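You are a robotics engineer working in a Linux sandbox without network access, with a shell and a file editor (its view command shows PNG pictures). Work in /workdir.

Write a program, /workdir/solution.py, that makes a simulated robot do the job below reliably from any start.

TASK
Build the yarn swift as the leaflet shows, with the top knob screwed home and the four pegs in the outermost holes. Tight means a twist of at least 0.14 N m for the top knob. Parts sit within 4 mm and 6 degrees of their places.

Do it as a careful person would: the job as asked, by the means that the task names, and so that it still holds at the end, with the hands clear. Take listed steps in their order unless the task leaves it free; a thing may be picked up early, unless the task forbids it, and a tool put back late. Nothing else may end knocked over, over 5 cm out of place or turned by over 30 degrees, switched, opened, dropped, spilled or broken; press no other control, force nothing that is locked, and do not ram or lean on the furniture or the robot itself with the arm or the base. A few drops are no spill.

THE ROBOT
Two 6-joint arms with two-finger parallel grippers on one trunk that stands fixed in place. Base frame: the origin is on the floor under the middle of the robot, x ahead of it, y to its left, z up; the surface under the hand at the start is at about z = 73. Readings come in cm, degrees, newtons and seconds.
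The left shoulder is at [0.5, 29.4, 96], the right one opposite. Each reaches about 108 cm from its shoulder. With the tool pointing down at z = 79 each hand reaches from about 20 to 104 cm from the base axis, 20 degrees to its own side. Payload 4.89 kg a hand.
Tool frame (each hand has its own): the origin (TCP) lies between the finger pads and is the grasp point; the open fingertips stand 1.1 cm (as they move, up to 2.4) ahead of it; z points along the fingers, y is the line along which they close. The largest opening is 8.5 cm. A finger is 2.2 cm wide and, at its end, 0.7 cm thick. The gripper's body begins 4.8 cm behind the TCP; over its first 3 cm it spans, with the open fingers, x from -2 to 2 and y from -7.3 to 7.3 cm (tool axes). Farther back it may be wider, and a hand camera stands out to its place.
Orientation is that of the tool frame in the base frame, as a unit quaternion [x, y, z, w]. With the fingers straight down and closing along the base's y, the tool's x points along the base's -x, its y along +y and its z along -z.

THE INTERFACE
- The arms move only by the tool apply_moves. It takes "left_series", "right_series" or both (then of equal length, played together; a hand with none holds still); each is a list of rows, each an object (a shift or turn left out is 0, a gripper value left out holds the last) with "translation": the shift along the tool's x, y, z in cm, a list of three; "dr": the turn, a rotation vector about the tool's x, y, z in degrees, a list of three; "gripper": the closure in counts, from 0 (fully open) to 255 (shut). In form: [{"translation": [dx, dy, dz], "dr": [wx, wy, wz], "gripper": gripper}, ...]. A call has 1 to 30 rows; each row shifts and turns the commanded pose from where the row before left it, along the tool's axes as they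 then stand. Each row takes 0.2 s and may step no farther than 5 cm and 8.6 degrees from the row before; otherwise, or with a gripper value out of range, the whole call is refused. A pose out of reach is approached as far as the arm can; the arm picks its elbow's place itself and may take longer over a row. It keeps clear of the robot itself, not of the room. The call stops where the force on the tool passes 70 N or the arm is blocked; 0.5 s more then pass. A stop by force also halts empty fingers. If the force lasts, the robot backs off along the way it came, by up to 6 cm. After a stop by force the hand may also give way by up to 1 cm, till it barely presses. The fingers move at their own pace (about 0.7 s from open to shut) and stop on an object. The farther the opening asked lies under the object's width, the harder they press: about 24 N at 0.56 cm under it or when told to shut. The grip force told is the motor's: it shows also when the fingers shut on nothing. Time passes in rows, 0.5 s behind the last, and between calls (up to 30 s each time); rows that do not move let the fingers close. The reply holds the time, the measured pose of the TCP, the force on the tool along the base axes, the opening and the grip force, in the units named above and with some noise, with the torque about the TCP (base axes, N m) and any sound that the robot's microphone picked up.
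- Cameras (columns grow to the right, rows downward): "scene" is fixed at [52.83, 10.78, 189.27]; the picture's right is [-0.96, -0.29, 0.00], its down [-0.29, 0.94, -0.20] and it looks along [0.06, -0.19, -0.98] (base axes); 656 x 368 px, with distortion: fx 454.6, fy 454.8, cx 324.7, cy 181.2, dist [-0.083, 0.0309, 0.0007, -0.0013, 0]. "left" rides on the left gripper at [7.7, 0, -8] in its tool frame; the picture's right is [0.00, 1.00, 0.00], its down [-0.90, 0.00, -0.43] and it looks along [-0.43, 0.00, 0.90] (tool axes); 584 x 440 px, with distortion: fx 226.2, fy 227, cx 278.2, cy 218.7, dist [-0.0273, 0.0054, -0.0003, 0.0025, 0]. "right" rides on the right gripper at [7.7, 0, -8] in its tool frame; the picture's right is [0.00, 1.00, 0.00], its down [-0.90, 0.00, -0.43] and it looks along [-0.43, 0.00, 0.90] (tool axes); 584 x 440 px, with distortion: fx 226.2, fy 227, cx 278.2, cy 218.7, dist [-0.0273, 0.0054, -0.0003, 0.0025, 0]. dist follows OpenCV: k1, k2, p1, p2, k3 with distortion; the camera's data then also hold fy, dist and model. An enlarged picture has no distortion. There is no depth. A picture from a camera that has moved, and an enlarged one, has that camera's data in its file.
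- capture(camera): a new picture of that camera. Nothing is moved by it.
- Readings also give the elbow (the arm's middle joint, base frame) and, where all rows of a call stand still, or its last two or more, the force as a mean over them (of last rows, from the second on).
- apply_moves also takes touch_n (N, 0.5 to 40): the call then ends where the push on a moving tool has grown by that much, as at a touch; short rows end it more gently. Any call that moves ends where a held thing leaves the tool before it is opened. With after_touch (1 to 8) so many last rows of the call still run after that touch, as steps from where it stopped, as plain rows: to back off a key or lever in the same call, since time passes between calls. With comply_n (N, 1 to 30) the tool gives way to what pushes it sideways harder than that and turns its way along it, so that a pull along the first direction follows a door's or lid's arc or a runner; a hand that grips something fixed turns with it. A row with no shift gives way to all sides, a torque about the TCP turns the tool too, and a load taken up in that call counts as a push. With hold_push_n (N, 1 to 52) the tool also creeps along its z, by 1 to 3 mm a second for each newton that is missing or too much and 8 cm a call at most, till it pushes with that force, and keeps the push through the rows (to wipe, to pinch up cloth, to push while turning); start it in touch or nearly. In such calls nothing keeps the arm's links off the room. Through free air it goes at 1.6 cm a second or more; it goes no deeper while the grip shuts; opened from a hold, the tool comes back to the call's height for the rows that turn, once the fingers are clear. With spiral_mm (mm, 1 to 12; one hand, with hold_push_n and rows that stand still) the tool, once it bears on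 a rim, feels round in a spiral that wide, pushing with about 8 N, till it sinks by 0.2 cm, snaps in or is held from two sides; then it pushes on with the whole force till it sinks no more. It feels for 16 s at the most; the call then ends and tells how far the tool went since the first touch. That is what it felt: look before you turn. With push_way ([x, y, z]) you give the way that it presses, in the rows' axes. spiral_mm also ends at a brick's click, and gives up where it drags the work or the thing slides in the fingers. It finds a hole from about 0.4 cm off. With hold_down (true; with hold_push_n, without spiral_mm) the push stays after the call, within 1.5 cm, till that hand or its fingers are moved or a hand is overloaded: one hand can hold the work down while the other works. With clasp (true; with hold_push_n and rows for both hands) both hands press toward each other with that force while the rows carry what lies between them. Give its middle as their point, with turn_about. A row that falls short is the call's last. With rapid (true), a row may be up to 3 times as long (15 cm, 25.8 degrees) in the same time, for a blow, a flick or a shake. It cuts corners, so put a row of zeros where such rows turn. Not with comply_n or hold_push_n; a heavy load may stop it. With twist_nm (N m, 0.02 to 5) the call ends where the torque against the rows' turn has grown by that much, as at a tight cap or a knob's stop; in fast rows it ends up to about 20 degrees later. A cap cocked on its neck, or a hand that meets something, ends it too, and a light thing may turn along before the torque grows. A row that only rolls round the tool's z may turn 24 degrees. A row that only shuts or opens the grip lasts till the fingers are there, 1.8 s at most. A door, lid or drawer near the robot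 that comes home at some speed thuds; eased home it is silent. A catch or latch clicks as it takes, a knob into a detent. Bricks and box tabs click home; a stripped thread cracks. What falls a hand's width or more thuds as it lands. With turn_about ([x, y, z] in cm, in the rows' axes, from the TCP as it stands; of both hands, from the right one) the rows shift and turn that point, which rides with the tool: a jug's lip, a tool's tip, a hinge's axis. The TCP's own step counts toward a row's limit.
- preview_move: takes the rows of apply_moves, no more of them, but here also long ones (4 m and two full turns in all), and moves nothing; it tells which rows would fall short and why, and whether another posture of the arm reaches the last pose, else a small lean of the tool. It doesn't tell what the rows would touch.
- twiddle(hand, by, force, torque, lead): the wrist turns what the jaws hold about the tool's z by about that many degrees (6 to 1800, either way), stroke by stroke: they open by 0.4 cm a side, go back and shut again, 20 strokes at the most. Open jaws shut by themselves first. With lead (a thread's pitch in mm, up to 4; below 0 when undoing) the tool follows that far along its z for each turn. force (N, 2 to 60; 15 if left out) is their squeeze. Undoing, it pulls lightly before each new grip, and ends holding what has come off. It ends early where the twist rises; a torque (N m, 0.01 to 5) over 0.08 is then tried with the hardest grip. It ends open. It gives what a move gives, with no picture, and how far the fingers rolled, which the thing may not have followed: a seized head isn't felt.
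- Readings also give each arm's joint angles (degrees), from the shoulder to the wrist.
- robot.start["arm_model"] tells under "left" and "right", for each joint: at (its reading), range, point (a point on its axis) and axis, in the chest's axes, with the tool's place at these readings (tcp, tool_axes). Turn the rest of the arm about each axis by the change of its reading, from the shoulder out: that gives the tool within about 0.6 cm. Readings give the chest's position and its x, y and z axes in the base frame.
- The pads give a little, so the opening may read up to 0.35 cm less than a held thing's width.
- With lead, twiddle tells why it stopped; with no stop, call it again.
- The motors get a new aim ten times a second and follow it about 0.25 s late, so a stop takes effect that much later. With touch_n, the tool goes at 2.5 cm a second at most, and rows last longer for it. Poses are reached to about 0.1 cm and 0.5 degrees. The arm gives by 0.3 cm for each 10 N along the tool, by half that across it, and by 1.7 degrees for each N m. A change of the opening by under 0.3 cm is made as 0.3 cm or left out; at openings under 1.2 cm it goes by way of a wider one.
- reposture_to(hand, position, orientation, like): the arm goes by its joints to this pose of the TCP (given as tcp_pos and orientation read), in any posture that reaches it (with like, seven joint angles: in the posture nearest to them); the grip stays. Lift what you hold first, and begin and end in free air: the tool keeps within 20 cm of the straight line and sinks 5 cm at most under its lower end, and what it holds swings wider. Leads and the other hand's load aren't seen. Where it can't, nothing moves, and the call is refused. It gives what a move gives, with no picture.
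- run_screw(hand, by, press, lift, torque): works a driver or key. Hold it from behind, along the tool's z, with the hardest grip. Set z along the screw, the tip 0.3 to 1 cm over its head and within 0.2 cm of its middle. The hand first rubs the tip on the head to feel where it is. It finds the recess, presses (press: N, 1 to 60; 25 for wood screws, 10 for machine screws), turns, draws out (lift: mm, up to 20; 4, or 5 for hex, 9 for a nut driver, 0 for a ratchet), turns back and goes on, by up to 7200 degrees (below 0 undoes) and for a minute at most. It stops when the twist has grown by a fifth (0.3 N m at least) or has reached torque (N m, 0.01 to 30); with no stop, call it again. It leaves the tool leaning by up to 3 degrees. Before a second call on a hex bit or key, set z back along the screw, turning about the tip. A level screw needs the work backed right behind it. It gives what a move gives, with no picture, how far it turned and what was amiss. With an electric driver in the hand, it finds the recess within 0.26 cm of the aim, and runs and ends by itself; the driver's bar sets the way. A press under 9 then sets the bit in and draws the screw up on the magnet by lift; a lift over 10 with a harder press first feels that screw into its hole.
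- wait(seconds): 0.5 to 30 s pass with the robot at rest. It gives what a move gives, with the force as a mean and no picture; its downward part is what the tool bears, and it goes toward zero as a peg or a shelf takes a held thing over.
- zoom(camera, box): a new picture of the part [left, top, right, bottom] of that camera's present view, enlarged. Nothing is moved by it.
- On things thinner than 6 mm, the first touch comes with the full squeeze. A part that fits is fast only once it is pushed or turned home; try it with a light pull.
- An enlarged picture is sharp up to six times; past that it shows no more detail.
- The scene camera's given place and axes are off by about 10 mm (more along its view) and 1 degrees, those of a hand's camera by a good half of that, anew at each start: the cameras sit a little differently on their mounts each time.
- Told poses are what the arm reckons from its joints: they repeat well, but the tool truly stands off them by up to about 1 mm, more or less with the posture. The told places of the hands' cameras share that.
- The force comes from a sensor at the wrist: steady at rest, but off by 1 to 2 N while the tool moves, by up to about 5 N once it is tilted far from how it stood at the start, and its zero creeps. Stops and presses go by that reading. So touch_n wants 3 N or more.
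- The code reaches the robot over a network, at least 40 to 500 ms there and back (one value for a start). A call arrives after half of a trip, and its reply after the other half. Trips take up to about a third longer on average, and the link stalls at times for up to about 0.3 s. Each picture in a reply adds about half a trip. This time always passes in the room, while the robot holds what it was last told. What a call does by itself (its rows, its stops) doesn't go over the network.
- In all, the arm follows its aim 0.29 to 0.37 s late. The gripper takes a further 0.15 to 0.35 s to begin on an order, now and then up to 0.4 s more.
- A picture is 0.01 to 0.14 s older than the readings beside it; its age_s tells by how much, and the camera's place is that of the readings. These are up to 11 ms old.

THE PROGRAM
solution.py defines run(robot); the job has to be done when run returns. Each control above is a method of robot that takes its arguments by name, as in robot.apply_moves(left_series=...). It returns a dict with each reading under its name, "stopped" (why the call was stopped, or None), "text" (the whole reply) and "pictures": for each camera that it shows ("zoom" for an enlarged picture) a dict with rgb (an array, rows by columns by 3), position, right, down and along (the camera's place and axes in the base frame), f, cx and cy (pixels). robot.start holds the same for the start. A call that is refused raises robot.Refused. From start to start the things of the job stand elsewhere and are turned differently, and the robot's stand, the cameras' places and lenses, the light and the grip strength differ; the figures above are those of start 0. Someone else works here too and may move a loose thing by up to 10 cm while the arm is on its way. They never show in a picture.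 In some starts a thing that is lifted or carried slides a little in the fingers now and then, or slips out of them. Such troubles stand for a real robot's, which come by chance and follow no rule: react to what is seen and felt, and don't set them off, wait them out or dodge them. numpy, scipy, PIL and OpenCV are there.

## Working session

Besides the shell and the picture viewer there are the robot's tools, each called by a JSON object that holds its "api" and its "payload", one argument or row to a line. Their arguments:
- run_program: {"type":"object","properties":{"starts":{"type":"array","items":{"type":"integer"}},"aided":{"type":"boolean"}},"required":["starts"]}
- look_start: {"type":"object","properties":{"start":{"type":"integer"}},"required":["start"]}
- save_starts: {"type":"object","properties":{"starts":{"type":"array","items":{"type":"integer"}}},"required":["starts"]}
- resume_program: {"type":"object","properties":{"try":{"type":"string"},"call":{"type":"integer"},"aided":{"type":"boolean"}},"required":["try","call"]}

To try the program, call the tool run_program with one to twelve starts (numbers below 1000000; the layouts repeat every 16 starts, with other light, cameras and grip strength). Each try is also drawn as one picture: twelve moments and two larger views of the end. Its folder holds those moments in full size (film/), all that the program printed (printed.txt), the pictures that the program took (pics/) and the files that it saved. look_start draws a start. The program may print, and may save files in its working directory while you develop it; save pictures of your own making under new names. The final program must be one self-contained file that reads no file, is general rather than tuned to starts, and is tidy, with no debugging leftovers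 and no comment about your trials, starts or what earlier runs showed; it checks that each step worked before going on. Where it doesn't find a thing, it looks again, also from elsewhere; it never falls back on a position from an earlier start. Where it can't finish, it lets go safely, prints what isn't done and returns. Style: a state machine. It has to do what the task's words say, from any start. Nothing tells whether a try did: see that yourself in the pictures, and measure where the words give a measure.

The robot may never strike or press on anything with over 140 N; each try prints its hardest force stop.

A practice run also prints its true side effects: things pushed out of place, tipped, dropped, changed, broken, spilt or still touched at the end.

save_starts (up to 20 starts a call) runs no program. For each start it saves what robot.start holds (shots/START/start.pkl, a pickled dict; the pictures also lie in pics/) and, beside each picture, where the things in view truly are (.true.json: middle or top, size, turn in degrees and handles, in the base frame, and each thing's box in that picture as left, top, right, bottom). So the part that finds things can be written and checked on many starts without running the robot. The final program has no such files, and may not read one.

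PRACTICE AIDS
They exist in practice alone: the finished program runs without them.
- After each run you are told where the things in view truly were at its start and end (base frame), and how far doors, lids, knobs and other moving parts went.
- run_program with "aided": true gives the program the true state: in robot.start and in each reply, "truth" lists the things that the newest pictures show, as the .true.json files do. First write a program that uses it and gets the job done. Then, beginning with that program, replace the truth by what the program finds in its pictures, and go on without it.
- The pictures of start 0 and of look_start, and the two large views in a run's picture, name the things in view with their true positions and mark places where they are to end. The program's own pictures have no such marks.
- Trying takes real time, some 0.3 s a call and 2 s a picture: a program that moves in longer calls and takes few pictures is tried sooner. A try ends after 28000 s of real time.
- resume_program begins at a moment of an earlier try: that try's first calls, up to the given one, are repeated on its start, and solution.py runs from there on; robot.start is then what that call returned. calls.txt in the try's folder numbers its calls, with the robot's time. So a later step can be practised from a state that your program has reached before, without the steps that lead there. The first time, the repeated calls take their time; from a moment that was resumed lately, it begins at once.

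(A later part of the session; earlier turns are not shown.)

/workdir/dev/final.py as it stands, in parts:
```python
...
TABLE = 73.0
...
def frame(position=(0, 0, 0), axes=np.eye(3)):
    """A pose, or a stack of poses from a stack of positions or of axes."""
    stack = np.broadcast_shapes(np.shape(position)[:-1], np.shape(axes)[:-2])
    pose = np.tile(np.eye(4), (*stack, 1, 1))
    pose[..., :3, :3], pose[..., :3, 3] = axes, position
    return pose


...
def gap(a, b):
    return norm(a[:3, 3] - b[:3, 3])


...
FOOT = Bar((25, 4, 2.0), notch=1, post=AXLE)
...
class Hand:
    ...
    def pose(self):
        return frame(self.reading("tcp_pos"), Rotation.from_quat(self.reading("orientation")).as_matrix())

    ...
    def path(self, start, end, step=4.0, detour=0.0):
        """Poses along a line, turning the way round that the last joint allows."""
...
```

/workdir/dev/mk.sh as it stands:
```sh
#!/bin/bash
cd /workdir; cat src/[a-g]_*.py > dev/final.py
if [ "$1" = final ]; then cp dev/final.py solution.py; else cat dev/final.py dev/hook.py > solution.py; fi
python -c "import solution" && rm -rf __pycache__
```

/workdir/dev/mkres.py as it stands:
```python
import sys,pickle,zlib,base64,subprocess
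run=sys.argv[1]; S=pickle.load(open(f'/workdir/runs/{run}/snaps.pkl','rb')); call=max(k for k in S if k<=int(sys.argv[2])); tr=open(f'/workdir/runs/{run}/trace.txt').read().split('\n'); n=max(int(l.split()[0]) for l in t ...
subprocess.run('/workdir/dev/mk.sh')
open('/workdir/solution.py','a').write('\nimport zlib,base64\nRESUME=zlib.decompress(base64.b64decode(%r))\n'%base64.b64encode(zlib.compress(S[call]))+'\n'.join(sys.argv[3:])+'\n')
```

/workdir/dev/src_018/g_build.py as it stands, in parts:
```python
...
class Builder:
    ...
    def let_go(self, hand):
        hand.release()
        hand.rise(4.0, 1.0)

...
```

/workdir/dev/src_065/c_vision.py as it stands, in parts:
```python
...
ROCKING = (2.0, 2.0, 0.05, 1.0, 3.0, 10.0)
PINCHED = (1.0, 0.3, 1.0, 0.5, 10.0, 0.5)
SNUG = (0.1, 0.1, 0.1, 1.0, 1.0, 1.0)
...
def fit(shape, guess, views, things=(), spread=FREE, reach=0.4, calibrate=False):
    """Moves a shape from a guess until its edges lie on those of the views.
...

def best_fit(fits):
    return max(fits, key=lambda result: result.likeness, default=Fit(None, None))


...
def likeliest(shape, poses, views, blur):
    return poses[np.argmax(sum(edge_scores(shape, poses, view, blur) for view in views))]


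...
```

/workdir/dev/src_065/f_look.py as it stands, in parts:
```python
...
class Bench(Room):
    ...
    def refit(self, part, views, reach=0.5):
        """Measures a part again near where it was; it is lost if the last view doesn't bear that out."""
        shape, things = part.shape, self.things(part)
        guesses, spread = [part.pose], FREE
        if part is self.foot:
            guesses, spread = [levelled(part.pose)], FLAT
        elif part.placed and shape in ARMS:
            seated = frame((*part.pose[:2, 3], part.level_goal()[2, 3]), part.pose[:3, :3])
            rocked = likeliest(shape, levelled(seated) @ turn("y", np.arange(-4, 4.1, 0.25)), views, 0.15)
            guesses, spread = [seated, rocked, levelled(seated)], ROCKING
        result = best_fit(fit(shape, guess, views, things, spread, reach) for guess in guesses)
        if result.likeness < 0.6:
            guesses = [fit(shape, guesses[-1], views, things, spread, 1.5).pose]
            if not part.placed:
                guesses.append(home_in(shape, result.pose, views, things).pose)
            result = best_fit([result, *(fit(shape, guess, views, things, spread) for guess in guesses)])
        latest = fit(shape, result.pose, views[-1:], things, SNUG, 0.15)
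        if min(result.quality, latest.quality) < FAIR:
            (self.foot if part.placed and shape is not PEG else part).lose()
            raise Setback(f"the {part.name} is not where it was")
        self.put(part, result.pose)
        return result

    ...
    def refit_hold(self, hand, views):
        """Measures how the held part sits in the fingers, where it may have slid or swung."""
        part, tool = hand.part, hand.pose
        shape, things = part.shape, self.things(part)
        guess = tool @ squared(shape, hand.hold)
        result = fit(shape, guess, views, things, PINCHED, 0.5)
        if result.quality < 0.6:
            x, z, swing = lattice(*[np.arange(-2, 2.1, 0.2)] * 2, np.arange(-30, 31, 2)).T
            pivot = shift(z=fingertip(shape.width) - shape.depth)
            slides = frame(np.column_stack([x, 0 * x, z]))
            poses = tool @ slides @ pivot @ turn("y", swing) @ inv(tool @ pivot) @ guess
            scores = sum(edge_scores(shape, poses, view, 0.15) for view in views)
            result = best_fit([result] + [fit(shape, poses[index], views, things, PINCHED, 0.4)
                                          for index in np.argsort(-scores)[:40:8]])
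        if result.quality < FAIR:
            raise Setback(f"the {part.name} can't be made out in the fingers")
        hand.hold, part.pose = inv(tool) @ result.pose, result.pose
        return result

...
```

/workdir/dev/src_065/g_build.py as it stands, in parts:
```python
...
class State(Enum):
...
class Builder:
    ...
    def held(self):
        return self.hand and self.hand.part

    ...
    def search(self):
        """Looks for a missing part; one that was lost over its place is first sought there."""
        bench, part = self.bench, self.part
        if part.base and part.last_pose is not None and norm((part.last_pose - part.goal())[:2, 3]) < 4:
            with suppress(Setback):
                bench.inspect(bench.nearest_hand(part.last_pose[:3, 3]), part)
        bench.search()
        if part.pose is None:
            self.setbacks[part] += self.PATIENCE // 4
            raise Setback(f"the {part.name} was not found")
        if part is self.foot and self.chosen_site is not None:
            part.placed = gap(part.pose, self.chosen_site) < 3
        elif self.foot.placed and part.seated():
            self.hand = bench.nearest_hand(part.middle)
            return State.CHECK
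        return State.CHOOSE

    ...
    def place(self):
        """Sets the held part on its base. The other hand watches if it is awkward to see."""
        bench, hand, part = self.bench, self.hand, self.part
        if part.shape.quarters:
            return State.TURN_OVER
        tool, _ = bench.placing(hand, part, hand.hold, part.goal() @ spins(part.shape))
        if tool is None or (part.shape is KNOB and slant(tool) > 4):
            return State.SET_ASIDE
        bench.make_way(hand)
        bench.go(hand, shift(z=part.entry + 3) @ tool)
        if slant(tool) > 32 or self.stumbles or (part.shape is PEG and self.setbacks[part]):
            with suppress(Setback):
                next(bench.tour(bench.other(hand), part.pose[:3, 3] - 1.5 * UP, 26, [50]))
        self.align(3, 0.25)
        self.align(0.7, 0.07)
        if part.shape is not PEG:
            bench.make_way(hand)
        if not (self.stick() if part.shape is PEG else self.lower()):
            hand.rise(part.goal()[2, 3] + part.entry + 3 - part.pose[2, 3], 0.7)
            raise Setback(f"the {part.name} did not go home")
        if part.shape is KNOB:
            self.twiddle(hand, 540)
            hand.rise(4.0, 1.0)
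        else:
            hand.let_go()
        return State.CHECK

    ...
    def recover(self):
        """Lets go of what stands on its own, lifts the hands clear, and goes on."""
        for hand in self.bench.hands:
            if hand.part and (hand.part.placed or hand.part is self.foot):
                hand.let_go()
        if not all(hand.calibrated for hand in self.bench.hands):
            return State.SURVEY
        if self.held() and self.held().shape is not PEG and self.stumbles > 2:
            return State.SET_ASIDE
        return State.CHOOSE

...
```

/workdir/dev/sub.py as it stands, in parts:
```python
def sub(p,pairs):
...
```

```bash
cd /workdir && sed -n '260,$p' src/c_vision.py; cat src/e_plan.py | sed -n 1,200p
```

```text
        ways += [around(120) @ shift(z=rise) @ rolled(shape, 1).roll for rise in (0, 1.6)]
    elif upset and shape is PEG:
        ways += [around(60) @ lying(shape), around(60) @ tipped(shape, 78, 1.8),
                 around(60) @ tipped(shape, 102, 2.0)]
    elif upset:
        ways += [around(8) @ tipped(shape, 22, shape.height / 2 + 0.3), around(16) @ lying(shape)]
    if upset and shape is KNOB:
        ways += [around(1) @ tipped(shape, 180, shape.height / 2)]
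    return np.vstack(ways)


def spots_around(centre, radius, step, heights=SURFACES):
    offsets = np.arange(-radius, radius + 1e-6, step)
    return lattice(centre[0] + offsets, centre[1] + offsets, heights)


def likely_poses(shape, views, spots, count, upset=False, apart=True):
    """The poses over the spots that suit the views' colours and edges best, the best first.

    They differ in place or, if they need not lie apart, in stance.
    """
    def coloured(probes):
        """Which sets of probes show in the shape's colour, unless an arm of the swift covers them."""
        colours = {shape.colour, "red"} if upset else {shape.colour}
        votes = sum(np.any([view.has(colour, probes, True) for colour in colours], 0).mean(1) > 0.6
                    for view in views)
        seen = sum(view.has(shape.colour, probes).mean(1) for view in views)
        return (votes >= min(len(views), 2)) & (seen > 0.6 * max(len(views) - 1, 1))

    def candidates(way):
        """Poses in one stance; along a long thing that has fallen, few are needed."""
        some = spots
        if upset and shape.extent > 5:
            along = way[:3, 0 if isinstance(shape, Bar) else 2] * [1, 1, 0]
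            some = spots[(spots @ along) % (6.4 * shape.blur) < 1.6 * shape.blur]
        return frame(some[coloured(some[:, None] + apply(way, shape.probes))]) @ way

    poses = np.vstack([candidates(way) for way in stances(shape, upset)])
    if len(poses) == 0:
        return []
    scores = sum(edge_scores(shape, poses, view, shape.blur) for view in views)
    middles, axes = apply(poses, shape.height / 2 * UP), poses[:, :3, 2]
    best = []
    while len(best) < count and scores.max() > 0:
        index = np.argmax(scores)
        best.append(poses[index])
        near = norm(middles - middles[index], axis=1) < min(shape.radius, 3.0) + 0.7
        scores[near & (apart | (axes @ axes[index] > 0.95))] = 0
    return best


def perches(seat):
    """Poses in which a bar that has missed its seat may lie on the tip of the axle."""
    y, z, *angles = lattice(np.arange(-1, 1.1, 0.5), np.arange(0.8, 2.9, 0.5),
                            np.arange(-4, 5, 2), np.arange(-20, 21, 2), (-20, 0, 20)).T
    axes = Rotation.from_euler("ZYX", np.transpose(angles), degrees=True).as_matrix()
    return seat @ frame(np.column_stack([0 * y, y, z]), axes)


def likely_rolls(bar, pose, views):
    """For each eighth of a turn about its length, the likeliest pose of a bar close to a pose."""
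    middle = shift(z=bar.height / 2)
    y, z, roll = lattice(*[np.arange(-2.4, 2.5, 0.4)] * 2, (-15, 0, 15)).T
    poses = pose @ middle @ frame(np.column_stack([0 * y, y, z])) @ turn("x", roll)
    return [likeliest(bar, poses @ turn("x", angle) @ inv(middle), views, 0.3)
            for angle in range(0, 360, 45)]


def home_in(shape, guess, views, things=(), reach=0.6):
    """Fits a shape from a rough guess; a long one may lie farther along, and a peg end for end."""
    pose = fit(shape, guess, views, things, reach=reach).pose
    slides = np.arange(-0.6 * shape.extent, 0.6 * shape.extent, 0.15)
    if isinstance(shape, Bar):
        rows = [pose @ frame(np.outer(slides, (1, 0, 0)))]
    elif shape is PEG and lean(pose) > 20:
        rows = [end @ frame(np.outer(slides, UP)) for end in (pose, pose @ tipped(PEG, 180, PEG.height / 2))]
    else:
        rows = [pose[None]]
    return best_fit(fit(shape, likeliest(shape, row, views, 0.12), views, things, reach=reach / 2)
                    for row in rows)


def find_leaflet(views, spots):
    """The pose of the printed sheet that stands on one of the spots and faces the robot."""
    places, yaws = lattice(np.arange(len(spots)), np.arange(-60, 61, 4)).T
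    spots = spots[places.astype(int)]
    poses = level(spots, bearing(spots) - 90 + yaws)
    tests = (("paper", LEAFLET.margin), ("green", LEAFLET.surround), ("print", LEAFLET.print))
    scores = np.array([np.prod([view.has(colour, apply(poses, points)).mean(1)
                                for colour, points in tests], 0) for view in views])
    best = np.argmax((scores ** 2).sum(0))
    if scores[:, best].max() < 0.2:
        raise Setback("the leaflet is not to be seen")
    view = views[np.argmax(scores[:, best])]
    return levelled(fit(LEAFLET, poses[best], [view], spread=(4, 4, 1, 1, 1, 10), reach=3).pose)
# ---------------------------------------------------------------- the parts and the room

AIR = TABLE + 14.5
HANDS_APART = 14.0
PAST_BLOCKS = 52.5  # the least angle to the washer's two blocks at which the pads miss their corners
CELLS = lattice(np.arange(0, 170), np.arange(-110, 160), [TABLE]).reshape(170, 270, 3)


@dataclass(eq=False)
class Part:
    """A part of the kit. It first meets its base entry cm above its seat there.

    misses are the directions along which the fingers have failed to close on it.
    """
    name: str
    shape: Shape
    base: "Part" = None
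    seat: np.ndarray = None
    entry: float = 0.0
    pose: np.ndarray = None
    last_pose: np.ndarray = None
    placed: bool = False
    fast: bool = False
    misses: list = field(default_factory=list)

    @property
    def middle(self):
        return apply(self.pose, self.shape.height / 2 * UP)

    @property
    def lies_flat(self):
        return self.shape is WASHER and self.middle[2] < TABLE + 1.5

    @property
    def rolls(self):
        return isinstance(self.shape, Lathe) and 45 < lean(self.pose) < 135

    def lose(self):
        if self.pose is not None:
            self.last_pose = self.pose
        self.shape, self.pose, self.placed = self.shape.upright, None, False

    def goal(self):
        """Its upright pose below the point where it enters the base as that stands now."""
        return levelled(self.base.pose @ self.seat @ shift(z=self.entry)) @ shift(z=-self.entry)

    def level_goal(self):
        """Its pose when the base, which may rock on the axle, lies level."""
        return levelled(self.base.pose) @ self.seat

    def offset(self):
        """Its pose relative to its seat."""
        return inv(spun_like(self.shape, self.base.pose @ self.seat, self.pose)) @ self.pose

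    def seated(self):
        """Whether it sits in its place or, if it is the knob or a peg, has been started there."""
        if self.base is None or self.shape.quarters:
            return False
        raised, askew = {KNOB: (0.8, 8), PEG: (TENON, 15)}.get(self.shape, (0.25, 8))
        offset = self.offset()
        return (norm(offset[:2, 3]) < 0.3 and abs(offset[2, 3]) < raised
                and lean(offset) < askew and abs(heading(offset)) < 6)


def kit():
    """The parts in the order of the leaflet; the pegs of one arm follow each other."""
    foot = Part("foot", FOOT)

    def on_axle(name, shape, height, yaw=0):
        return Part(name, shape, foot, level(height * UP, yaw), AXLE_TOP - height)

    lower = on_axle("lower arm", LOWER_ARM, 4.6, 45)
    upper = Part("upper arm", UPPER_ARM, lower, turn("z", 90), lower.entry)
    pegs = [Part(f"peg in the {arm.name}", PEG, arm, shift(x, 0, arm.shape.height - TENON), TENON)
            for arm in (lower, upper) for x in (PEG_CIRCLE, -PEG_CIRCLE)]
    return [foot, on_axle("cross foot", CROSS, 0, 90), on_axle("spacer", SPACER, 2.0),
            on_axle("washer", WASHER, 4.2), lower, upper, on_axle("knob", KNOB, 6.4), *pegs]


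def grounded(foot):
    """A pose of the foot, stood on the table on its pads."""
    return level((*foot[:2, 3], TABLE + 0.2), heading(foot))


def spins(shape):
    """The turns about its axis that leave a shape as it was."""
    return turn("z", np.arange(0, 360, 180 if isinstance(shape, Bar) else 15))


def spokes(poses, radii, yaw):
    """For each pose, points at the radii along four spokes that begin at yaw."""
    return apply(poses, np.vstack(apply(turn("z", yaw + np.arange(0, 360, 90)), np.outer(radii, (1, 0, 0)))))


def spun_like(shape, pose, other):
    """A pose, spun as far as its shape allows to match another."""
    angle = heading(inv(pose) @ other @ turn("z", 90)) - 90
    return pose @ turn("z", 180 * round(angle / 180) if isinstance(shape, Bar) else angle)


def squared(shape, hold):
    """A hold as the flat pads leave it: the part in their middle, with its y along theirs."""
    y = np.array([0.0, np.sign(hold[1, 1]) if isinstance(shape, Bar) else -1.0, 0.0])
    z = unit(hold[:3, 2] * [1, 0, 1])
    waist = apply(hold, shape.waist * UP) * [1, 0, 1]
    return frame(waist, np.column_stack([np.cross(y, z), y, z])) @ shift(z=-shape.waist)


def slant(tools):
    return 180 - lean(tools)


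def grasps(shape, pose, offsets, stand=None):
    """Tool poses that take a part, each with its pitch to the part and a cost for a poor hold.

    A bar is taken at one of the offsets from its middle, best with that under the camera.
    The fingers reach well below a washer on its stand only where they close past the blocks.
    """
    floor = lowest(shape, pose) + 0.2
    if isinstance(shape, Bar):
        x, z, yaw, pitch = lattice(np.outer(offsets, (-1, 1)).ravel(), [shape.waist],
                                   (0, 180), np.arange(-40, 41, 10)).T
        costs = 0.5 * ((x < 0) != (yaw == 0)) + 0.5 * (np.abs(x) - min(offsets))
    else:
        if shape is WASHER:
            pose = levelled(pose) if lean(pose) < 6 else pose
            floor -= 0.5 if floor > TABLE + 1.5 else 0.3
        pose = spun_like(shape, pose, level((0, 0, 0), bearing(pose[:3, 2]) if lean(pose) > 5 else 0))
        x, z, yaw, pitch = lattice([0], shape.waists, np.arange(0, 360, 15), np.arange(-140, 141, 10)).T
        costs = 3.0 * (shape is PEG) * (pitch > 10)
        costs += np.where(z == shape.waist, 0, np.where(np.abs(pitch) < 40, np.inf, 0.7))
        if stand is not None:
            pose = level(pose[:3, 3], heading(stand) + PAST_BLOCKS)
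            past = np.abs(wrap(yaw + PAST_BLOCKS, 180)) >= PAST_BLOCKS
            costs += 8.0 * ~past + (pitch / 20) ** 2
            floor -= 0.4 * past
    tip = fingertip(shape.width)
    contacts = pose @ tool_pose(np.column_stack([x, 0 * x, z]), yaw, pitch)
    tools = contacts @ shift(z=shape.depth - tip)
    tools[:, 2, 3] += np.maximum(floor - lowest(gripper(shape.width)[0], tools), 0)
    x, y, z = (inv(tools) @ contacts)[:, :3, 3].T
    fine = (np.abs(x) < 0.9) & (np.abs(y) < 0.3) & (z < tip - 0.25) & (slant(tools) < 56) & (costs < np.inf)
    return tools[fine], pitch[fine], (costs + (pitch / 50) ** 2)[fine]


def cheapest(bounds, cost):
    """The index and value of the least cost(index), which is never under bounds[index]."""
    best, least = None, np.inf
    for index in np.argsort(bounds):
        if bounds[index] >= least:
            break
        value = cost(index)
        if value < least:
            best, least = index, value
    return best, least


@dataclass
class Grasp:
    """A way to take a part, planned for the pose that it had then; without a hand, there is none."""
    part: Part
    hand: Hand = None
    tool: np.ndarray = None
    opening: float = 0.0
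    cost: float = np.inf
    pose: np.ndarray = None
    way_out: np.ndarray = None

    def aim(self):
        """The tool's pose for the part as it lies now."""
        shape = self.part.shape
        tool = spun_like(shape, self.part.pose, self.pose) @ inv(self.pose) @ self.tool
        return tool if isinstance(shape, Bar) else frame(tool[:3, 3], self.tool[:3, :3])


class Room:
    """What stands where, and the ways that the hands can take between it."""

    def __init__(self, robot):
        self.link = Link(robot)
        self.hands = [Hand(self.link, side) for side in ("left", "right")]
        self.parts = kit()
        self.foot, self.arm = self.parts[0], self.parts[4]
        self.fixtures = []
        self.table = self.area = self.bare = None
        self.random = np.random.default_rng(0)

    def other(self, hand):
        return self.hands[hand is self.hands[0]]

    def nearest_hand(self, point):
        return min(self.hands, key=lambda hand: hand.span(point))

    def things(self, *without):
        return self.fixtures + [(part.shape, part.pose) for part in self.parts
                                if part.pose is not None and part not in without
                                and not (part.placed and self.foot.pose is None)]

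    def missing(self, shape=None):
        return [part for part in self.parts if part.pose is None and shape in (None, part.shape)]
```

```bash
cd /workdir && sed -n '200,$p' src/e_plan.py
```

```text
        return [part for part in self.parts if part.pose is None and shape in (None, part.shape)]

    def loose(self):
        return [part for part in self.parts[1:] if part.pose is not None and not part.placed]

    def mind_leaflet(self, part):
        """The hands give the leaflet a wide berth, except to fetch a part that lies close to it."""
        shape, pose = self.fixtures[0]
        if shape is not ROUGH_LEAFLET:
            close = separation(part.shape, part.pose[None], [(LEAFLET, pose)])[0] < 1
            self.fixtures[0] = NEAR_LEAFLET if close else LEAFLET, pose

    def stand_under(self, part):
        """The pose of the stand if the part is the washer and rests on it, else None."""
        return next((pose for shape, pose in self.fixtures
                     if (shape, part.shape) == (STAND, WASHER) and gap(pose, part.pose) < 0.7), None)

    def riders(self, part):
        """The placed parts that go along with the foot or, turning on the axle, with an arm."""
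        if part is self.foot:
            return [each for each in self.parts[1:] if each.placed]
        if part.placed and part.shape in ARMS:
            return [each for each in self.parts
                    if each.placed and each is not part and each.shape in (*ARMS, PEG)]
        return []

    def put(self, part, pose):
        """Notes where a part is, and with it its riders."""
        before = part.last_pose if part.pose is None else part.pose
        if self.riders(part):
            pose = spun_like(part.shape, pose, before)
            change = levelled(pose) @ inv(levelled(before))
            change[2, 3] = 0
            for rider in self.riders(part):
                rider.pose = change @ rider.pose
        part.pose = pose

    def clearance(self, points, *without):
        """How far points are from the known things; below zero inside one."""
        return np.min([shape.distance(apply(inv(pose), points))
                       for shape, pose in self.things(*without)], 0)

    def vacant(self, shape, poses, *without):
        """In which poses a thing would not be in the place of a known one."""
        return (self.clearance(apply(poses, shape.probes), *without) > 0).mean(-1) > 0.7

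    def drift(self):
        """How far the arms are turned on the axle from where the leaflet shows them."""
        return wrap(heading(self.arm.pose) - heading(self.arm.level_goal()), 180)

    def about_axle(self, angle):
        centre = frame(self.foot.pose[:3, 3])
        return centre @ turn("z", angle) @ inv(centre)

    def swings(self):
        """Some angles by which the arms can be turned without meeting anything; the first is none."""
        yield 0
        things = self.things(self.foot, *self.riders(self.foot))
        for angle in (-self.drift(), 45, -45, 25, -25) if self.arm.placed else ():
            sweep = self.about_axle(np.linspace(0, angle, 12))
            if abs(angle) > 10 and all(separation(part.shape, sweep @ part.pose, things).min() > 0.5
                                       for part in (self.arm, *self.riders(self.arm))):
                yield angle

    @contextmanager
    def supposing(self, swing):
        """Reckons for the while with the arms so turned, and afterwards with all as it was."""
        poses = [part.pose for part in self.parts]
        if swing:
            self.put(self.arm, self.about_axle(swing) @ self.arm.pose)
        yield
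        for part, pose in zip(self.parts, poses):
            part.pose = pose

    def slack(self, hand, tools, opening, things, other_tool):
        """For each pose, the room to spare around the gripper and the arm."""
        fingers, body = gripper(opening)
        balls = hand.posture(tools).balls
        others = self.other(hand).posture(other_tool[None]).balls[0]
        between = norm(balls[:, :, None] - others, axis=-1) - BALL_RADII[:, None] - BALL_RADII
        links = [(shape.distance(apply(inv(pose), balls[:, 4:])) - shape.berth).min(1) - 7
                 for shape, pose in things]
        return np.min([separation(fingers, tools, things) - 0.1, separation(body, tools, things) - 0.2,
                       lowest(body, tools) - TABLE - 1.7, balls[:, 4:, 2].min(1) - TABLE - 10,
                       between.min((1, 2)) - 1.5, *links], 0)

    def strain(self, hand, tools):
        """How awkward each pose is for the arm; endless where it can't be taken."""
        posture = hand.posture(tools)
        cost = ((slant(tools) / 30) ** 2 + (np.maximum(48 - posture.bend, 0) / 15) ** 2
                + (np.maximum(np.abs(posture.roll) - 130, 0) / 30) ** 2)
        return np.where(posture.possible(6) & (slant(tools) < 72), cost, np.inf)

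    def crowding(self, hand, tool, opening, things, other_tool=None, margin=3):
        """A cost for too little room at a pose and on the way down to it."""
        tools = above(tool, (0, 1.5, 3.5, 6, 9))
        other_tool = self.other(hand).rest if other_tool is None else other_tool
        slack = self.slack(hand, tools, opening, things, other_tool).min()
        fine = slack > 0.05 * (margin - 3) and hand.posture(tools).possible(margin).all()
        return 2 * max(1.5 - slack, 0) ** 2 if fine else np.inf

    def placing(self, hand, part, hold, goals):
        """The best tool pose that sets a part so held at one of the goals, and its cost.

        Before the part is in the hand, a margin allows for its sitting a little otherwise.
        """
        tools, things = goals @ inv(hold), self.things(part)
        opening, margin = part.shape.width + FINGER_PLAY, 0 if hand.part else 9
        strains = self.strain(hand, tools)
        if hand.part:
            strains += np.abs(wrap(heading(tools) - heading(hand.pose))) / 600
        else:
            strains[slant(tools) > 62] = np.inf
        index, cost = cheapest(strains, lambda k: strains[k] + self.crowding(
            hand, shift(z=0.7) @ tools[k], opening, things, margin=margin))
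        return None if index is None else tools[index], cost

    def ways_out(self, part):
        """Level shifts after which a part can be lifted past the arms of the swift, the shortest first."""
        shape, start = part.shape, shift(z=0.4) @ part.pose
        arms = [(arm.shape, arm.pose) for arm in self.parts if arm.placed and arm.shape in ARMS]

        def clear(first, last, things):
            return separation(shape, frame(np.linspace(first, last, 16)) @ start, things).min() > 0.1

        if lowest(shape, part.pose) > TABLE + 4 or clear(0 * UP, 8 * UP, arms):
            return [0 * UP]
        ways = np.vstack(apply(turn("z", np.arange(0, 360, 20)), np.outer(np.arange(2, 13, 2), (1, 0, 0))))
        return sorted((way for way in ways if clear(0 * UP, way, self.things(part))
                       and all(clear(end, end + 8 * UP, arms) for end in (way, way - unit(way)))), key=norm)

    def way_out(self, hand, part, tool, ways):
        """The first of the ways out that the hand has room for, if there is one."""
        def roomy(way):
            return all(self.crowding(hand, step @ tool, part.shape.width, self.things(part)) < np.inf
                       for step in frame(np.linspace(0.4 * UP, way + 0.4 * UP, 6)))

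        return next((way for way in ways[:12] if not way.any() or roomy(way)), None)

    def grasp(self, part, goals=None, hands=None, square=False, offsets=(4.4, 6.5, 9.0),
              other_tool=None, also=()):
        """The best way to take a part and, if there are goals, to bring it to one of them.

        With square, the tool has to point along the part's axis.
        """
        shape, things, best = part.shape, self.things(part) + list(also), Grasp(part)
        stand = self.stand_under(part)
        things = [thing for thing in things if thing[1] is not stand]
        tools, pitches, costs = grasps(shape, part.pose, offsets, stand)
        ways = [0 * UP] if part.placed or part is self.foot else self.ways_out(part)
        if len(tools) == 0 or not ways:
            return best
        costs += 2 * sum((tools[:, :3, 1] @ way) ** 10 for way in part.misses)
        holds = np.array([squared(shape, hold) for hold in inv(tools) @ part.pose])
        for hand, (play, surcharge) in product(hands or self.hands, ((1.6, 0.0), (0.9, 0.6), (0.5, 3.0))):
            opening = round(shape.width + play, 1)
            own = costs + surcharge + self.strain(hand, tools) + np.where(square & (pitches != 0), np.inf, 0)
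            own += np.abs(hand.posture(tools).roll) / 600
            bounds = own.copy()
            if goals is not None:
                ends = (goals @ inv(holds)[:, None]).reshape(-1, 4, 4)
                bounds += self.strain(hand, ends).reshape(len(tools), -1).min(1)

            def cost(k):
                if separation(gripper(opening)[1], tools[k:k + 1], [(shape, part.pose)])[0] < 0.3:
                    return np.inf
                total = own[k] + self.crowding(hand, tools[k], opening, things, other_tool)
                if goals is not None and total < np.inf:
                    total += self.placing(hand, part, holds[k], goals)[1]
                if total < np.inf and self.way_out(hand, part, tools[k], ways) is None:
                    return np.inf
                return total

            index, total = cheapest(np.where(bounds < best.cost, bounds, np.inf), cost)
            if total < best.cost:
                way = self.way_out(hand, part, tools[index], ways)
                best = Grasp(part, hand, tools[index], opening, total, part.pose, way)
        return best

    def carrying_grasp(self, part):
        """The best way to take a part and bring it to its place, or a rolled bar to the other hand."""
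        if part.shape.quarters:
            return self.grasp(part, offsets=(HANDS_APART / 2, 9.0))
        return self.grasp(part, part.goal() @ spins(part.shape), square=part.shape is KNOB)

    def shifting_grasp(self, part):
        """The best way to take a part and put it down elsewhere, upright if that can be done."""
        found = (self.grasp(part, places) for places in self.resting_places(part))
        return next((grasp for grasp in found if grasp.hand), Grasp(part))

    def dragging(self, part):
        """How the shut fingertips, set on a low part, can draw it away from what hems it in.

        Returns the touch, as a grasp, and a stroke that ends before the part can roll out from under it.
        """
        shape, things, plans = part.shape, self.things(part), {}
        heights = apply(part.pose, shape.hull)[:, 2]
        way, lead, flip, pitch = lattice(np.arange(0, 360, 15), (-0.6, 0, 0.4), (0, 180), (-15, 0, 15)).T
        ways = apply(turn("z", way), (1, 0, 0))
        strokes = 2 * (0.9 - lead)[:, None] * ways
        tips = (*part.middle[:2], heights.max() - 0.2) + lead[:, None] * ways
        tools = tool_pose(tips, way + flip, pitch) @ shift(z=-fingertip(0))
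        room = sum(separation(shape, frame(share * strokes) @ part.pose, things) for share in (0.3, 0.7))
        room += 0.3 * np.minimum(self.inside(self.bare, part.middle + strokes), 4)
        costs = (pitch / 8) ** 2 - 3 * room + self.random.uniform(0, 1, len(tools))
        for hand in self.hands if heights.min() < TABLE + 1.2 and heights.max() < TABLE + 5 else ():
            own = costs + self.strain(hand, tools)
            index, cost = cheapest(own, lambda k: own[k] + 0.2 * sum(
                self.crowding(hand, tool, 0, things) for tool in (tools[k], frame(strokes[k]) @ tools[k])))
            if index is not None:
                plans[cost] = Grasp(part, hand, tools[index], 0, cost, part.pose), strokes[index]
        if not plans:
            raise Setback(f"no hand can take the {part.name}")
        return plans[min(plans)]

    def meeting(self, giver):
        """How a rolled bar is passed to the other hand, which takes it a quarter turn nearer upright.

        Returns the giver's tool pose, the bar's form after the turn, and the taker's hold on that.
        """
        part, taker, things = giver.part, self.other(giver), self.things(giver.part)
        spots = CELLS[::8, ::8][self.inside(self.table, CELLS[::8, ::8]) > 8] + 21 * UP
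        places, yaws = lattice(np.arange(len(spots)), np.arange(0, 360, 30)).T
        x = inv(giver.hold)[0, 3]
        x -= HANDS_APART * np.sign(x)
        plans = {}
        for way in {1: [-1], 2: [-1, 1], 3: [1]}[part.shape.quarters]:
            form = rolled(part.shape.upright, (part.shape.quarters + way) % 4)
            hold = inv(tool_pose((x, 0, form.waist), 180 * (x > 0))
                       @ shift(z=form.depth - fingertip(form.width)))
            bars = level(spots[places.astype(int)], yaws) @ turn("x", 45 * way)
            gives, takes = bars @ inv(giver.hold), bars @ part.shape.roll @ inv(hold @ form.roll)
            own = self.strain(giver, gives) + self.strain(taker, takes)
            own += norm(bars[:, :3, 3] - part.middle, axis=1) / 30
            own[separation(part.shape, bars, things) < 4] = np.inf
            index, cost = cheapest(own, lambda k: (
                own[k] + self.crowding(giver, gives[k], giver.opening, things, takes[k], 9)
                + self.crowding(taker, takes[k], form.width + 2, things, gives[k], 9)))
            if index is not None:
                plans[cost] = gives[index], form, hold
        if not plans:
            raise Setback(f"there is no room to turn the {part.name} over")
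        return plans[min(plans)]

    def allot_pegs(self):
        """Shares the loose pegs out among the free holes so that one hand reaches both with ease."""
        pegs = [part for part in self.loose() if part.shape is PEG]

        def stretch(peg, pose):
            ends = np.array([peg.level_goal()[:3, 3], pose[:3, 3]])
            return max(min(hand.span(ends).max() for hand in self.hands) - 75, 0) ** 2

        poses = min(permutations([peg.pose for peg in pegs]),
                    key=lambda order: sum(map(stretch, pegs, order)))
        for peg, pose in zip(pegs, poses):
            peg.pose = pose

    def route(self, hand, target, detours=(0, 15, 30)):
        """The lowest clear way to a pose: up, across and down; None if there is none.

        Where the straight way across is barred, it is bent toward the arm's base by a detour.
        """
        start, part, things = hand.pose, hand.part, self.things(hand.part)
        step, other_tool = 2.5 if part else 4.0, self.other(hand).pose
        floor = TABLE + 4.5 if part and not self.missing(PEG) else AIR - 0.3
        best, most = None, -0.2
        if self.slack(hand, target[None], hand.opening, things, other_tool)[0] < most:
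            return None
        for detour, height in product(detours, np.arange(min(start[2, 3], target[2, 3]), 122, 2.5)):
            up, over = (shift(z=max(height - pose[2, 3], 0)) @ pose for pose in (start, target))
            across = np.array([up, *hand.path(up, over, step, detour)])
            path = np.vstack([hand.path(start, up, step), across[1:], hand.path(over, target, step)])
            solids = [(shape, across) for shape in gripper(hand.opening)]
            solids += [(part.shape, across @ hand.hold)] if part else []
            possible = hand.posture(path).possible(0)
            if (min(lowest(*solid).min() for solid in solids) > floor
                    and possible[np.argmax(possible):].all()
                    and (not part or separation(*solids[-1], things).min() > 2.0)):
                slack = self.slack(hand, across, hand.opening, things, other_tool).min()
                if slack > most:
                    best, most = path, slack
                if most > 1.5:
                    break
        return best

    def go(self, hand, target):
        path = self.route(hand, target)
        if path is None:
            raise Setback(f"the {hand.side} hand has no clear way")
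        hand.follow(path)
        if gap(hand.pose, target) > 1.5:
            raise Setback(f"the {hand.side} hand fell short")

    def park(self, hand):
        if not hand.parked:
            self.go(hand, hand.rest)

    def make_way(self, hand):
        """Parks the other hand unless it is holding something."""
        if not self.other(hand).part:
            self.park(self.other(hand))

    def inside(self, area, points):
        """How far points lie inside an area of the table, which is given as a mask over CELLS."""
        depth = cv2.distanceTransform(area.astype(np.uint8), cv2.DIST_L2, 5)
        depth -= cv2.distanceTransform((~area).astype(np.uint8), cv2.DIST_L2, 5)
        index = np.clip(np.rint(points - CELLS[0, 0])[..., :2], 0, np.array(area.shape) - 1).astype(int)
        return depth[index[..., 0], index[..., 1]]

    def room_faults(self, feet):
        """For each pose of the foot, by how many cm in all the finished swift would lack room."""
        def lacking(needed, values):
            return np.maximum(needed - values.min(1), 0)

        faults = 2 * lacking(3.5, self.inside(self.bare, spokes(feet, np.arange(2, 12, 3), 0)))
        faults += 0.3 * lacking(1.5, self.inside(self.table, spokes(feet, [PEG_CIRCLE], 45)))
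        arms = spokes(feet, np.arange(8, 22, 3), 45)[..., :2]
        later = [(part.shape, part.pose) for part in self.loose() if part.shape in (UPPER_ARM, KNOB, PEG)]
        for shape, pose in later + self.fixtures[:1]:
            outline = KDTree(apply(pose, shape.hull)[:, :2])
            faults += lacking(5 if shape is UPPER_ARM else 8, outline.query(arms)[0])
        return faults

    def reach_faults(self, feet):
        """For each pose of the foot, by how many cm in all the hands would fall short of the work."""
        def beyond(limit, spans):
            return np.maximum(spans - limit, 0)

        holes = np.array([hand.span(spokes(feet, [PEG_CIRCLE], 45)) for hand in self.hands])
        holes = np.maximum(holes, 121 - holes)  # nearer than 27 is as bad as farther than 94
        axle = np.array([hand.span(feet[:, :3, 3]) for hand in self.hands])
        pairs = np.maximum(holes[0], np.roll(holes[1], 2, axis=1))
        faults = beyond(94, np.minimum(pairs[:, :2], pairs[:, 2:])).sum(1)
        for part in self.loose():
            limit = 96 if isinstance(part.shape, Bar) or part.shape is PEG else 85
            fetch = np.array([[hand.span(part.middle)] for hand in self.hands])
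            bring = holes.max(2) if part.shape is PEG else axle
            faults += (0.5 * beyond(limit, bring) + beyond(limit + 5, fetch)).min(0)
        return faults

    def best_site(self):
        """The foot's pose if the swift can be built there, else a better one close by."""
        now = levelled(self.foot.pose)
        moves = lattice(*[np.arange(-22, 23, 2)] * 2, np.arange(-25, 26, 5))
        feet = level(now[:3, 3] + moves * [1, 1, 0], heading(now) + moves[:, 2])
        effort = norm(moves * [1, 1, 0.3], axis=1)
        faults = self.room_faults(feet) + self.reach_faults(feet)
        return feet[np.argmin(faults + 1.0 * (effort > 0) + 0.1 * effort)]

    def resting_places(self, part):
        """Sets of poses in which a part can be put down: upright ones, then ones on its side."""
        shape, yaws = part.shape, turn("z", np.arange(0, 360, 30))
        sets = [] if shape is PEG else [yaws]
        sides = [lying(shape)] if shape in (SPACER, KNOB, PEG) else []
        if shape is KNOB:
            sides.append(tipped(KNOB, 95, KNOB.radius))
        sets += [np.vstack(yaws[:, None] @ side @ turn("z", (0, 180))) for side in sides]
        return list(filter(len, (self.free_places(part, ways) for ways in sets)))

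    def free_places(self, part, ways):
        """Poses in these stances on the bare table, the nearest to both arms first."""
        spots = CELLS[::4, ::4][self.bare[::4, ::4]]
        spots = spots[self.inside(self.bare, spots) > 4]
        spans = np.max([hand.span(spots) for hand in self.hands], 0)
        places = np.empty((0, 4, 4))
        for spot in spots[np.argsort(spans + 0.3 * norm(spots - part.middle, axis=1))]:
            poses = frame(spot) @ ways
            poses = poses[self.inside(self.bare, apply(poses, part.shape.hull)).min(1) > 3]
            places = np.vstack([places, poses[separation(part.shape, poses, self.things(part)) > 4.9]])
            if len(places) > 5 * len(ways):
                break
        return places

    def setting_down(self, hand):
        """A tool pose that puts the held part down, if possible where it can be taken to its place."""
        part = hand.part

        def handy(pose):
            with self.supposing(0):
                part.pose = pose
                return part.base is None or part.base.pose is None or self.carrying_grasp(part).hand

        sets = self.resting_places(part)
        best = [pose for places in sets[:1] for pose in islice(filter(handy, places), 12)]
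        collars = [pose @ spin for shape, pose in self.fixtures for spin in spins(PEG)
                   if shape is COLLAR and part.shape is PEG]
        for goals in filter(len, (best, *sets, collars)):
            tool, _ = self.placing(hand, part, squared(part.shape, hand.hold), np.array(goals))
            if tool is not None:
                return tool
        raise Setback(f"the {part.name} can't be put down as it is held")
```

```bash
cd /workdir && python - <<'E'
import sys; sys.path.insert(0,'dev')
from sub import sub
sub('src/c_vision.py',[('''def best_fit(fits):''','''def fit_lengthwise(guess, views, things, spread):
    """A fit, or a clearly better one farther along if it is of a bar, whose long edges match anywhere."""
    if not isinstance(guess.shape, Bar):
        return guess
    poses = guess.pose @ frame(np.outer(np.arange(-11, 11, 0.1), (1, 0, 0)))
    other = fit(guess.shape, likeliest(guess.shape, poses, views, 0.1), views, things, spread)
    better = other.quality > guess.quality + 0.06 and other.likeness > guess.likeness
    return other if better and gap(other.pose, guess.pose) > 0.4 else guess


def best_fit(fits):''')])
sub('src/f_look.py',[('''        latest = fit(shape, result.pose, views[-1:], things, SNUG, 0.15)
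''','''        if spread is not ROCKING:
            result = fit_lengthwise(result, views, things, spread)
        latest = fit(shape, result.pose, views[-1:], things, SNUG, 0.15)
'''),('''                                          for index in np.argsort(-scores)[:40:8]])
''','''                                          for index in np.argsort(-scores)[:40:8]])
        result = fit_lengthwise(result, views, things, PINCHED)
''')])
sub('src/g_build.py',[('''            if not part.placed:
                return State.SITE if part is self.foot else State.PLACE if part is self.held() else State.PICK
''','''            if not part.placed:
                if part is self.held():
                    return State.PLACE
                return State.SITE if part.shape is FOOT else State.SET_ASIDE if self.held() else State.PICK
'''),('''            part.placed = gap(part.pose, self.chosen_site) < 3
''','''            part.placed = part.shape is FOOT and gap(part.pose, self.chosen_site) < 3
'''),('''            return State.TURN_OVER
        tool, _''','''            return State.TURN_OVER
        if part is self.foot:
            return State.SET_ASIDE
        tool, _'''),('''            if hand.part and (hand.part.placed or hand.part is self.foot):
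                hand.let_go()''','''            part = hand.part
            if part and (part.placed or (part is self.foot and part.pose[2, 3] < TABLE + 1)):
                hand.let_go()''')])
E
awk 'length>110' src/*.py
python dev/mkres.py 066_start243 130 UNTIL=1 PAT=16 'PREP="h=B.hand=b.hands[0]; h.part=b.parts[1]; h.hold=squared(CROSS,inv(h.pose)@shift(z=4)@h.part.pose); h.track_part(); b.refit_hold(h,b.views_of_work(h))"'
```

```text
call 130
```

{"api": "resume_program", "payload": {
  "try": "065_start243",
  "call": 152,
  "aided": true
}}

```text
start 243: the program ran to its end; ended at 415 s after 48 calls; force stops 0; side effects: none; picture: runs/068_start243/film.png
truly, at the start (base frame, cm): swift foot middle [69.7, 14.3, 76.8], turned -34.0 degrees; cross foot middle [50.1, -6.2, 74.9], turned -45.0 degrees; spacer middle [38.1, -2.6, 74.9], turned -135.0 degrees; brass washer middle [44.9, -8.5, 74.9], turned -135.0 degrees; swift arm middle [87.8, 30.4, 75.0], turned -67.0 degrees; swift arm middle [96.6, 35.7, 75.5], turned -53.0 degrees; yarn peg middle [33.6, -4.9, 79.7], turned -135.0 degrees; yarn peg middle [37.8, -9.1, 79.7], turned -135.0 degrees; yarn peg middle [42.0, -13.4, 79.7], turned -135.0 degrees; yarn peg middle [46.3, -17.7, 79.7], turned -135.0 degrees; top knob middle [52.1, -18.6, 75.2], turned 67.0 degrees; parts board middle [46.0, -10.3, 74.3], turned -135.0 degrees; leaflet middle [86.1, -13.1, 86.3], turned -134.0 degrees; parts board middle [93.9, 33.7, 73.8], turned -143.0 degrees
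truly, at the end (base frame, cm): swift foot middle [67.7, 16.4, 76.8], turned -39.0 degrees; cross foot middle [67.7, 16.3, 74.1], turned 51.0 degrees; spacer middle [38.1, -2.5, 74.9], turned -135.0 degrees; brass washer middle [44.9, -8.5, 74.9], turned -135.0 degrees; swift arm middle [87.8, 30.4, 75.0], turned -67.0 degrees; swift arm middle [96.6, 35.7, 75.5], turned -53.0 degrees; yarn peg middle [33.7, -4.8, 79.7], turned -135.0 degrees; yarn peg middle [37.9, -9.1, 79.7], turned -135.0 degrees; yarn peg middle [42.1, -13.4, 79.7], turned -135.0 degrees; yarn peg middle [46.3, -17.7, 79.7], turned -135.0 degrees; top knob middle [52.1, -18.5, 75.2], turned 67.0 degrees; parts board middle [46.0, -10.2, 74.3], turned -135.0 degrees; parts board middle [93.9, 33.7, 73.8], turned -143.0 degrees; leaflet middle [86.1, -13.1, 86.3], turned -134.0 degrees
t 414 calls 49 cpu 4
```

```bash
cd /workdir && cut -c1-150 runs/068_start243/trace.txt | grep -v apply; python dev/mkres.py 066_start243 130 UNTIL=1 PAT=16 'PREP="h=B.hand=b.hands[0]; h.part=b.parts[1]; h.hold=squared(CROSS,inv(h.pose)@level((65.64,13.91,83.58),51)); h.track_part(); b.refit_hold(h,b.views_of_work(h))"'
```

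```text
   3   341   hold cross  q0.85 at [53.01 -8.85 78.97] y136 l0.6 E[0.01 0.05 0.07] tl0 dy-0.2 in [0.43 0.03 2.77]
   3   341 PLACE cross foot -> SET_ASIDE
   7   352 SET_ASIDE cross foot -> CHOOSE
  11   358   refit cross  q0.87 at [56.05 6.06 74.14] y151 l0.2 E[-0.05 0.06 0.04] tl0 dy0.6
  19   374   refit cross  q0.82 at [56.04 6.04 74.12] y151 l0.3 E[-0.06 0.04 0.02] tl0 dy0.5
  26   386   took cross  left ang [150.45 -0.11 -0.03] w4.00
  29   388   hold cross  q0.87 at [56.01 6.07 78.13] y151 l0.3 E[-0.09 -0.03 0.03] tl0 dy-0.3 in [4.43 -0.03 2.62]
  29   388 PICK cross foot -> PLACE
  32   392   hold cross  q0.82 at [67.58 16.36 84.46] y-128 l0.2 E[-0.02 -0.04 0.06] tl0 dy-0.2 in [4.37 -0.02 2.63]
  32   392   refit foot q0.76 at [67.73 16.36 76.86] y141 l0.1 E[0.03 -0.04 0.06] tl0 dy0.3
  34   392   hold cross  q0.83 at [67.59 16.35 84.44] y-128 l0.2 E[-0.01 -0.05 0.04] tl0 dy-0.2 in [4.38 -0.03 2.64]
  34   392   refit foot q0.75 at [67.73 16.35 76.86] y141 l0.1 E[0.03 -0.05 0.06] tl0 dy0.3
  37   396   hold cross  q0.83 at [67.71 16.38 82.29] y-129 l0.4 E[0.01 -0.02 0.09] tl1 dy0.3 in [4.39 -0.02 2.63]
  37   396   refit foot q0.73 at [67.73 16.34 76.85] y141 l0.1 E[0.03 -0.06 0.05] tl0 dy0.3
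  40   403   hold cross  q0.87 at [67.68 16.29 74.16] y-129 l0.5 E[-0.02 -0.01 0.06] tl0 dy0.4 in [4.42 -0.01 2.63]
  42   407 PLACE cross foot -> CHECK
  48   414   refit foot q0.82 at [67.72 16.37 76.86] y141 l0.0 E[0.02 -0.03 0.06] tl0 dy0.3
  48   414   offset cross  [0.04 -0.01 0.02] l0.8 y0.1 at [67.68 16.35 74.18] y-129 l0.8 E[-0.02 0.05 0.08] tl0 dy0.4
  48   414 > The cross foot is on.
  48   414 CHECK cross foot -> CHOOSE
  48   414 > t 414 calls 49 cpu 4
call 130
```

{"api": "resume_program", "payload": {
  "try": "065_start243",
  "call": 198,
  "aided": true
}}

```text
start 243: the program ran to its end; ended at 749 s after 164 calls; force stops 0; side effects: none; picture: runs/069_start243/film.png
truly, at the start (base frame, cm): swift foot middle [69.7, 14.3, 76.8], turned -34.0 degrees; cross foot middle [50.1, -6.2, 74.9], turned -45.0 degrees; spacer middle [38.1, -2.6, 74.9], turned -135.0 degrees; brass washer middle [44.9, -8.5, 74.9], turned -135.0 degrees; swift arm middle [87.8, 30.4, 75.0], turned -67.0 degrees; swift arm middle [96.6, 35.7, 75.5], turned -53.0 degrees; yarn peg middle [33.6, -4.9, 79.7], turned -135.0 degrees; yarn peg middle [37.8, -9.1, 79.7], turned -135.0 degrees; yarn peg middle [42.0, -13.4, 79.7], turned -135.0 degrees; yarn peg middle [46.3, -17.7, 79.7], turned -135.0 degrees; top knob middle [52.1, -18.6, 75.2], turned 67.0 degrees; parts board middle [46.0, -10.3, 74.3], turned -135.0 degrees; leaflet middle [86.1, -13.1, 86.3], turned -134.0 degrees; parts board middle [93.9, 33.7, 73.8], turned -143.0 degrees
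truly, at the end (base frame, cm): swift foot middle [70.1, 20.0, 76.8], turned 130.0 degrees; cross foot middle [70.0, 20.0, 74.1], turned 40.0 degrees; spacer middle [38.1, -2.5, 74.9], turned -135.0 degrees; brass washer middle [44.9, -8.5, 74.9], turned -135.0 degrees; swift arm middle [87.8, 30.4, 75.0], turned -67.0 degrees; swift arm middle [96.6, 35.7, 75.5], turned -53.0 degrees; yarn peg middle [33.7, -4.8, 79.7], turned -135.0 degrees; yarn peg middle [37.9, -9.1, 79.7], turned -135.0 degrees; yarn peg middle [42.1, -13.4, 79.7], turned -135.0 degrees; yarn peg middle [46.3, -17.7, 79.7], turned -135.0 degrees; top knob middle [52.1, -18.5, 75.2], turned 67.0 degrees; parts board middle [93.9, 33.7, 73.8], turned -143.0 degrees; parts board middle [46.0, -10.2, 74.3], turned -135.0 degrees; leaflet middle [86.1, -13.1, 86.3], turned -134.0 degrees
Setback in place: the foot is not where it was.
t 748 calls 165 cpu 54
```

```bash
cd /workdir && grep -e '->' runs/069_start243/trace.txt | cut -c1-100; dev/mk.sh final; cmp <(cat src/*.py) solution.py && echo same; cp -r src dev/src_070; df -h /workdir | tail -1
```

```text
   3   418 PLACE cross foot -> SET_ASIDE
   7   430 SET_ASIDE cross foot -> CHOOSE
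  29   466 PICK cross foot -> PLACE
  35   473 RECOVER cross foot -> CHOOSE
  45   522 SEARCH foot -> CHOOSE
  49   534 SET_ASIDE foot -> CHOOSE
  68   566 PICK foot -> PLACE
  68   566 PLACE foot -> TURN_OVER
  68   566   meet left [67.65 24.53 97.44] ang [-30.04 0.79 -45.04] -> q0
  82   600 TURN_OVER foot -> CHOOSE
  82   600 PLACE foot -> SET_ASIDE
  86   611 SET_ASIDE foot -> CHOOSE
 122   684 SITE foot -> CHOOSE
 145   722 PICK cross foot -> PLACE
 158   741 PLACE cross foot -> CHECK
 164   748 CHECK cross foot -> CHOOSE
same
/dev/vda        252G   21G   61G  26% /
```

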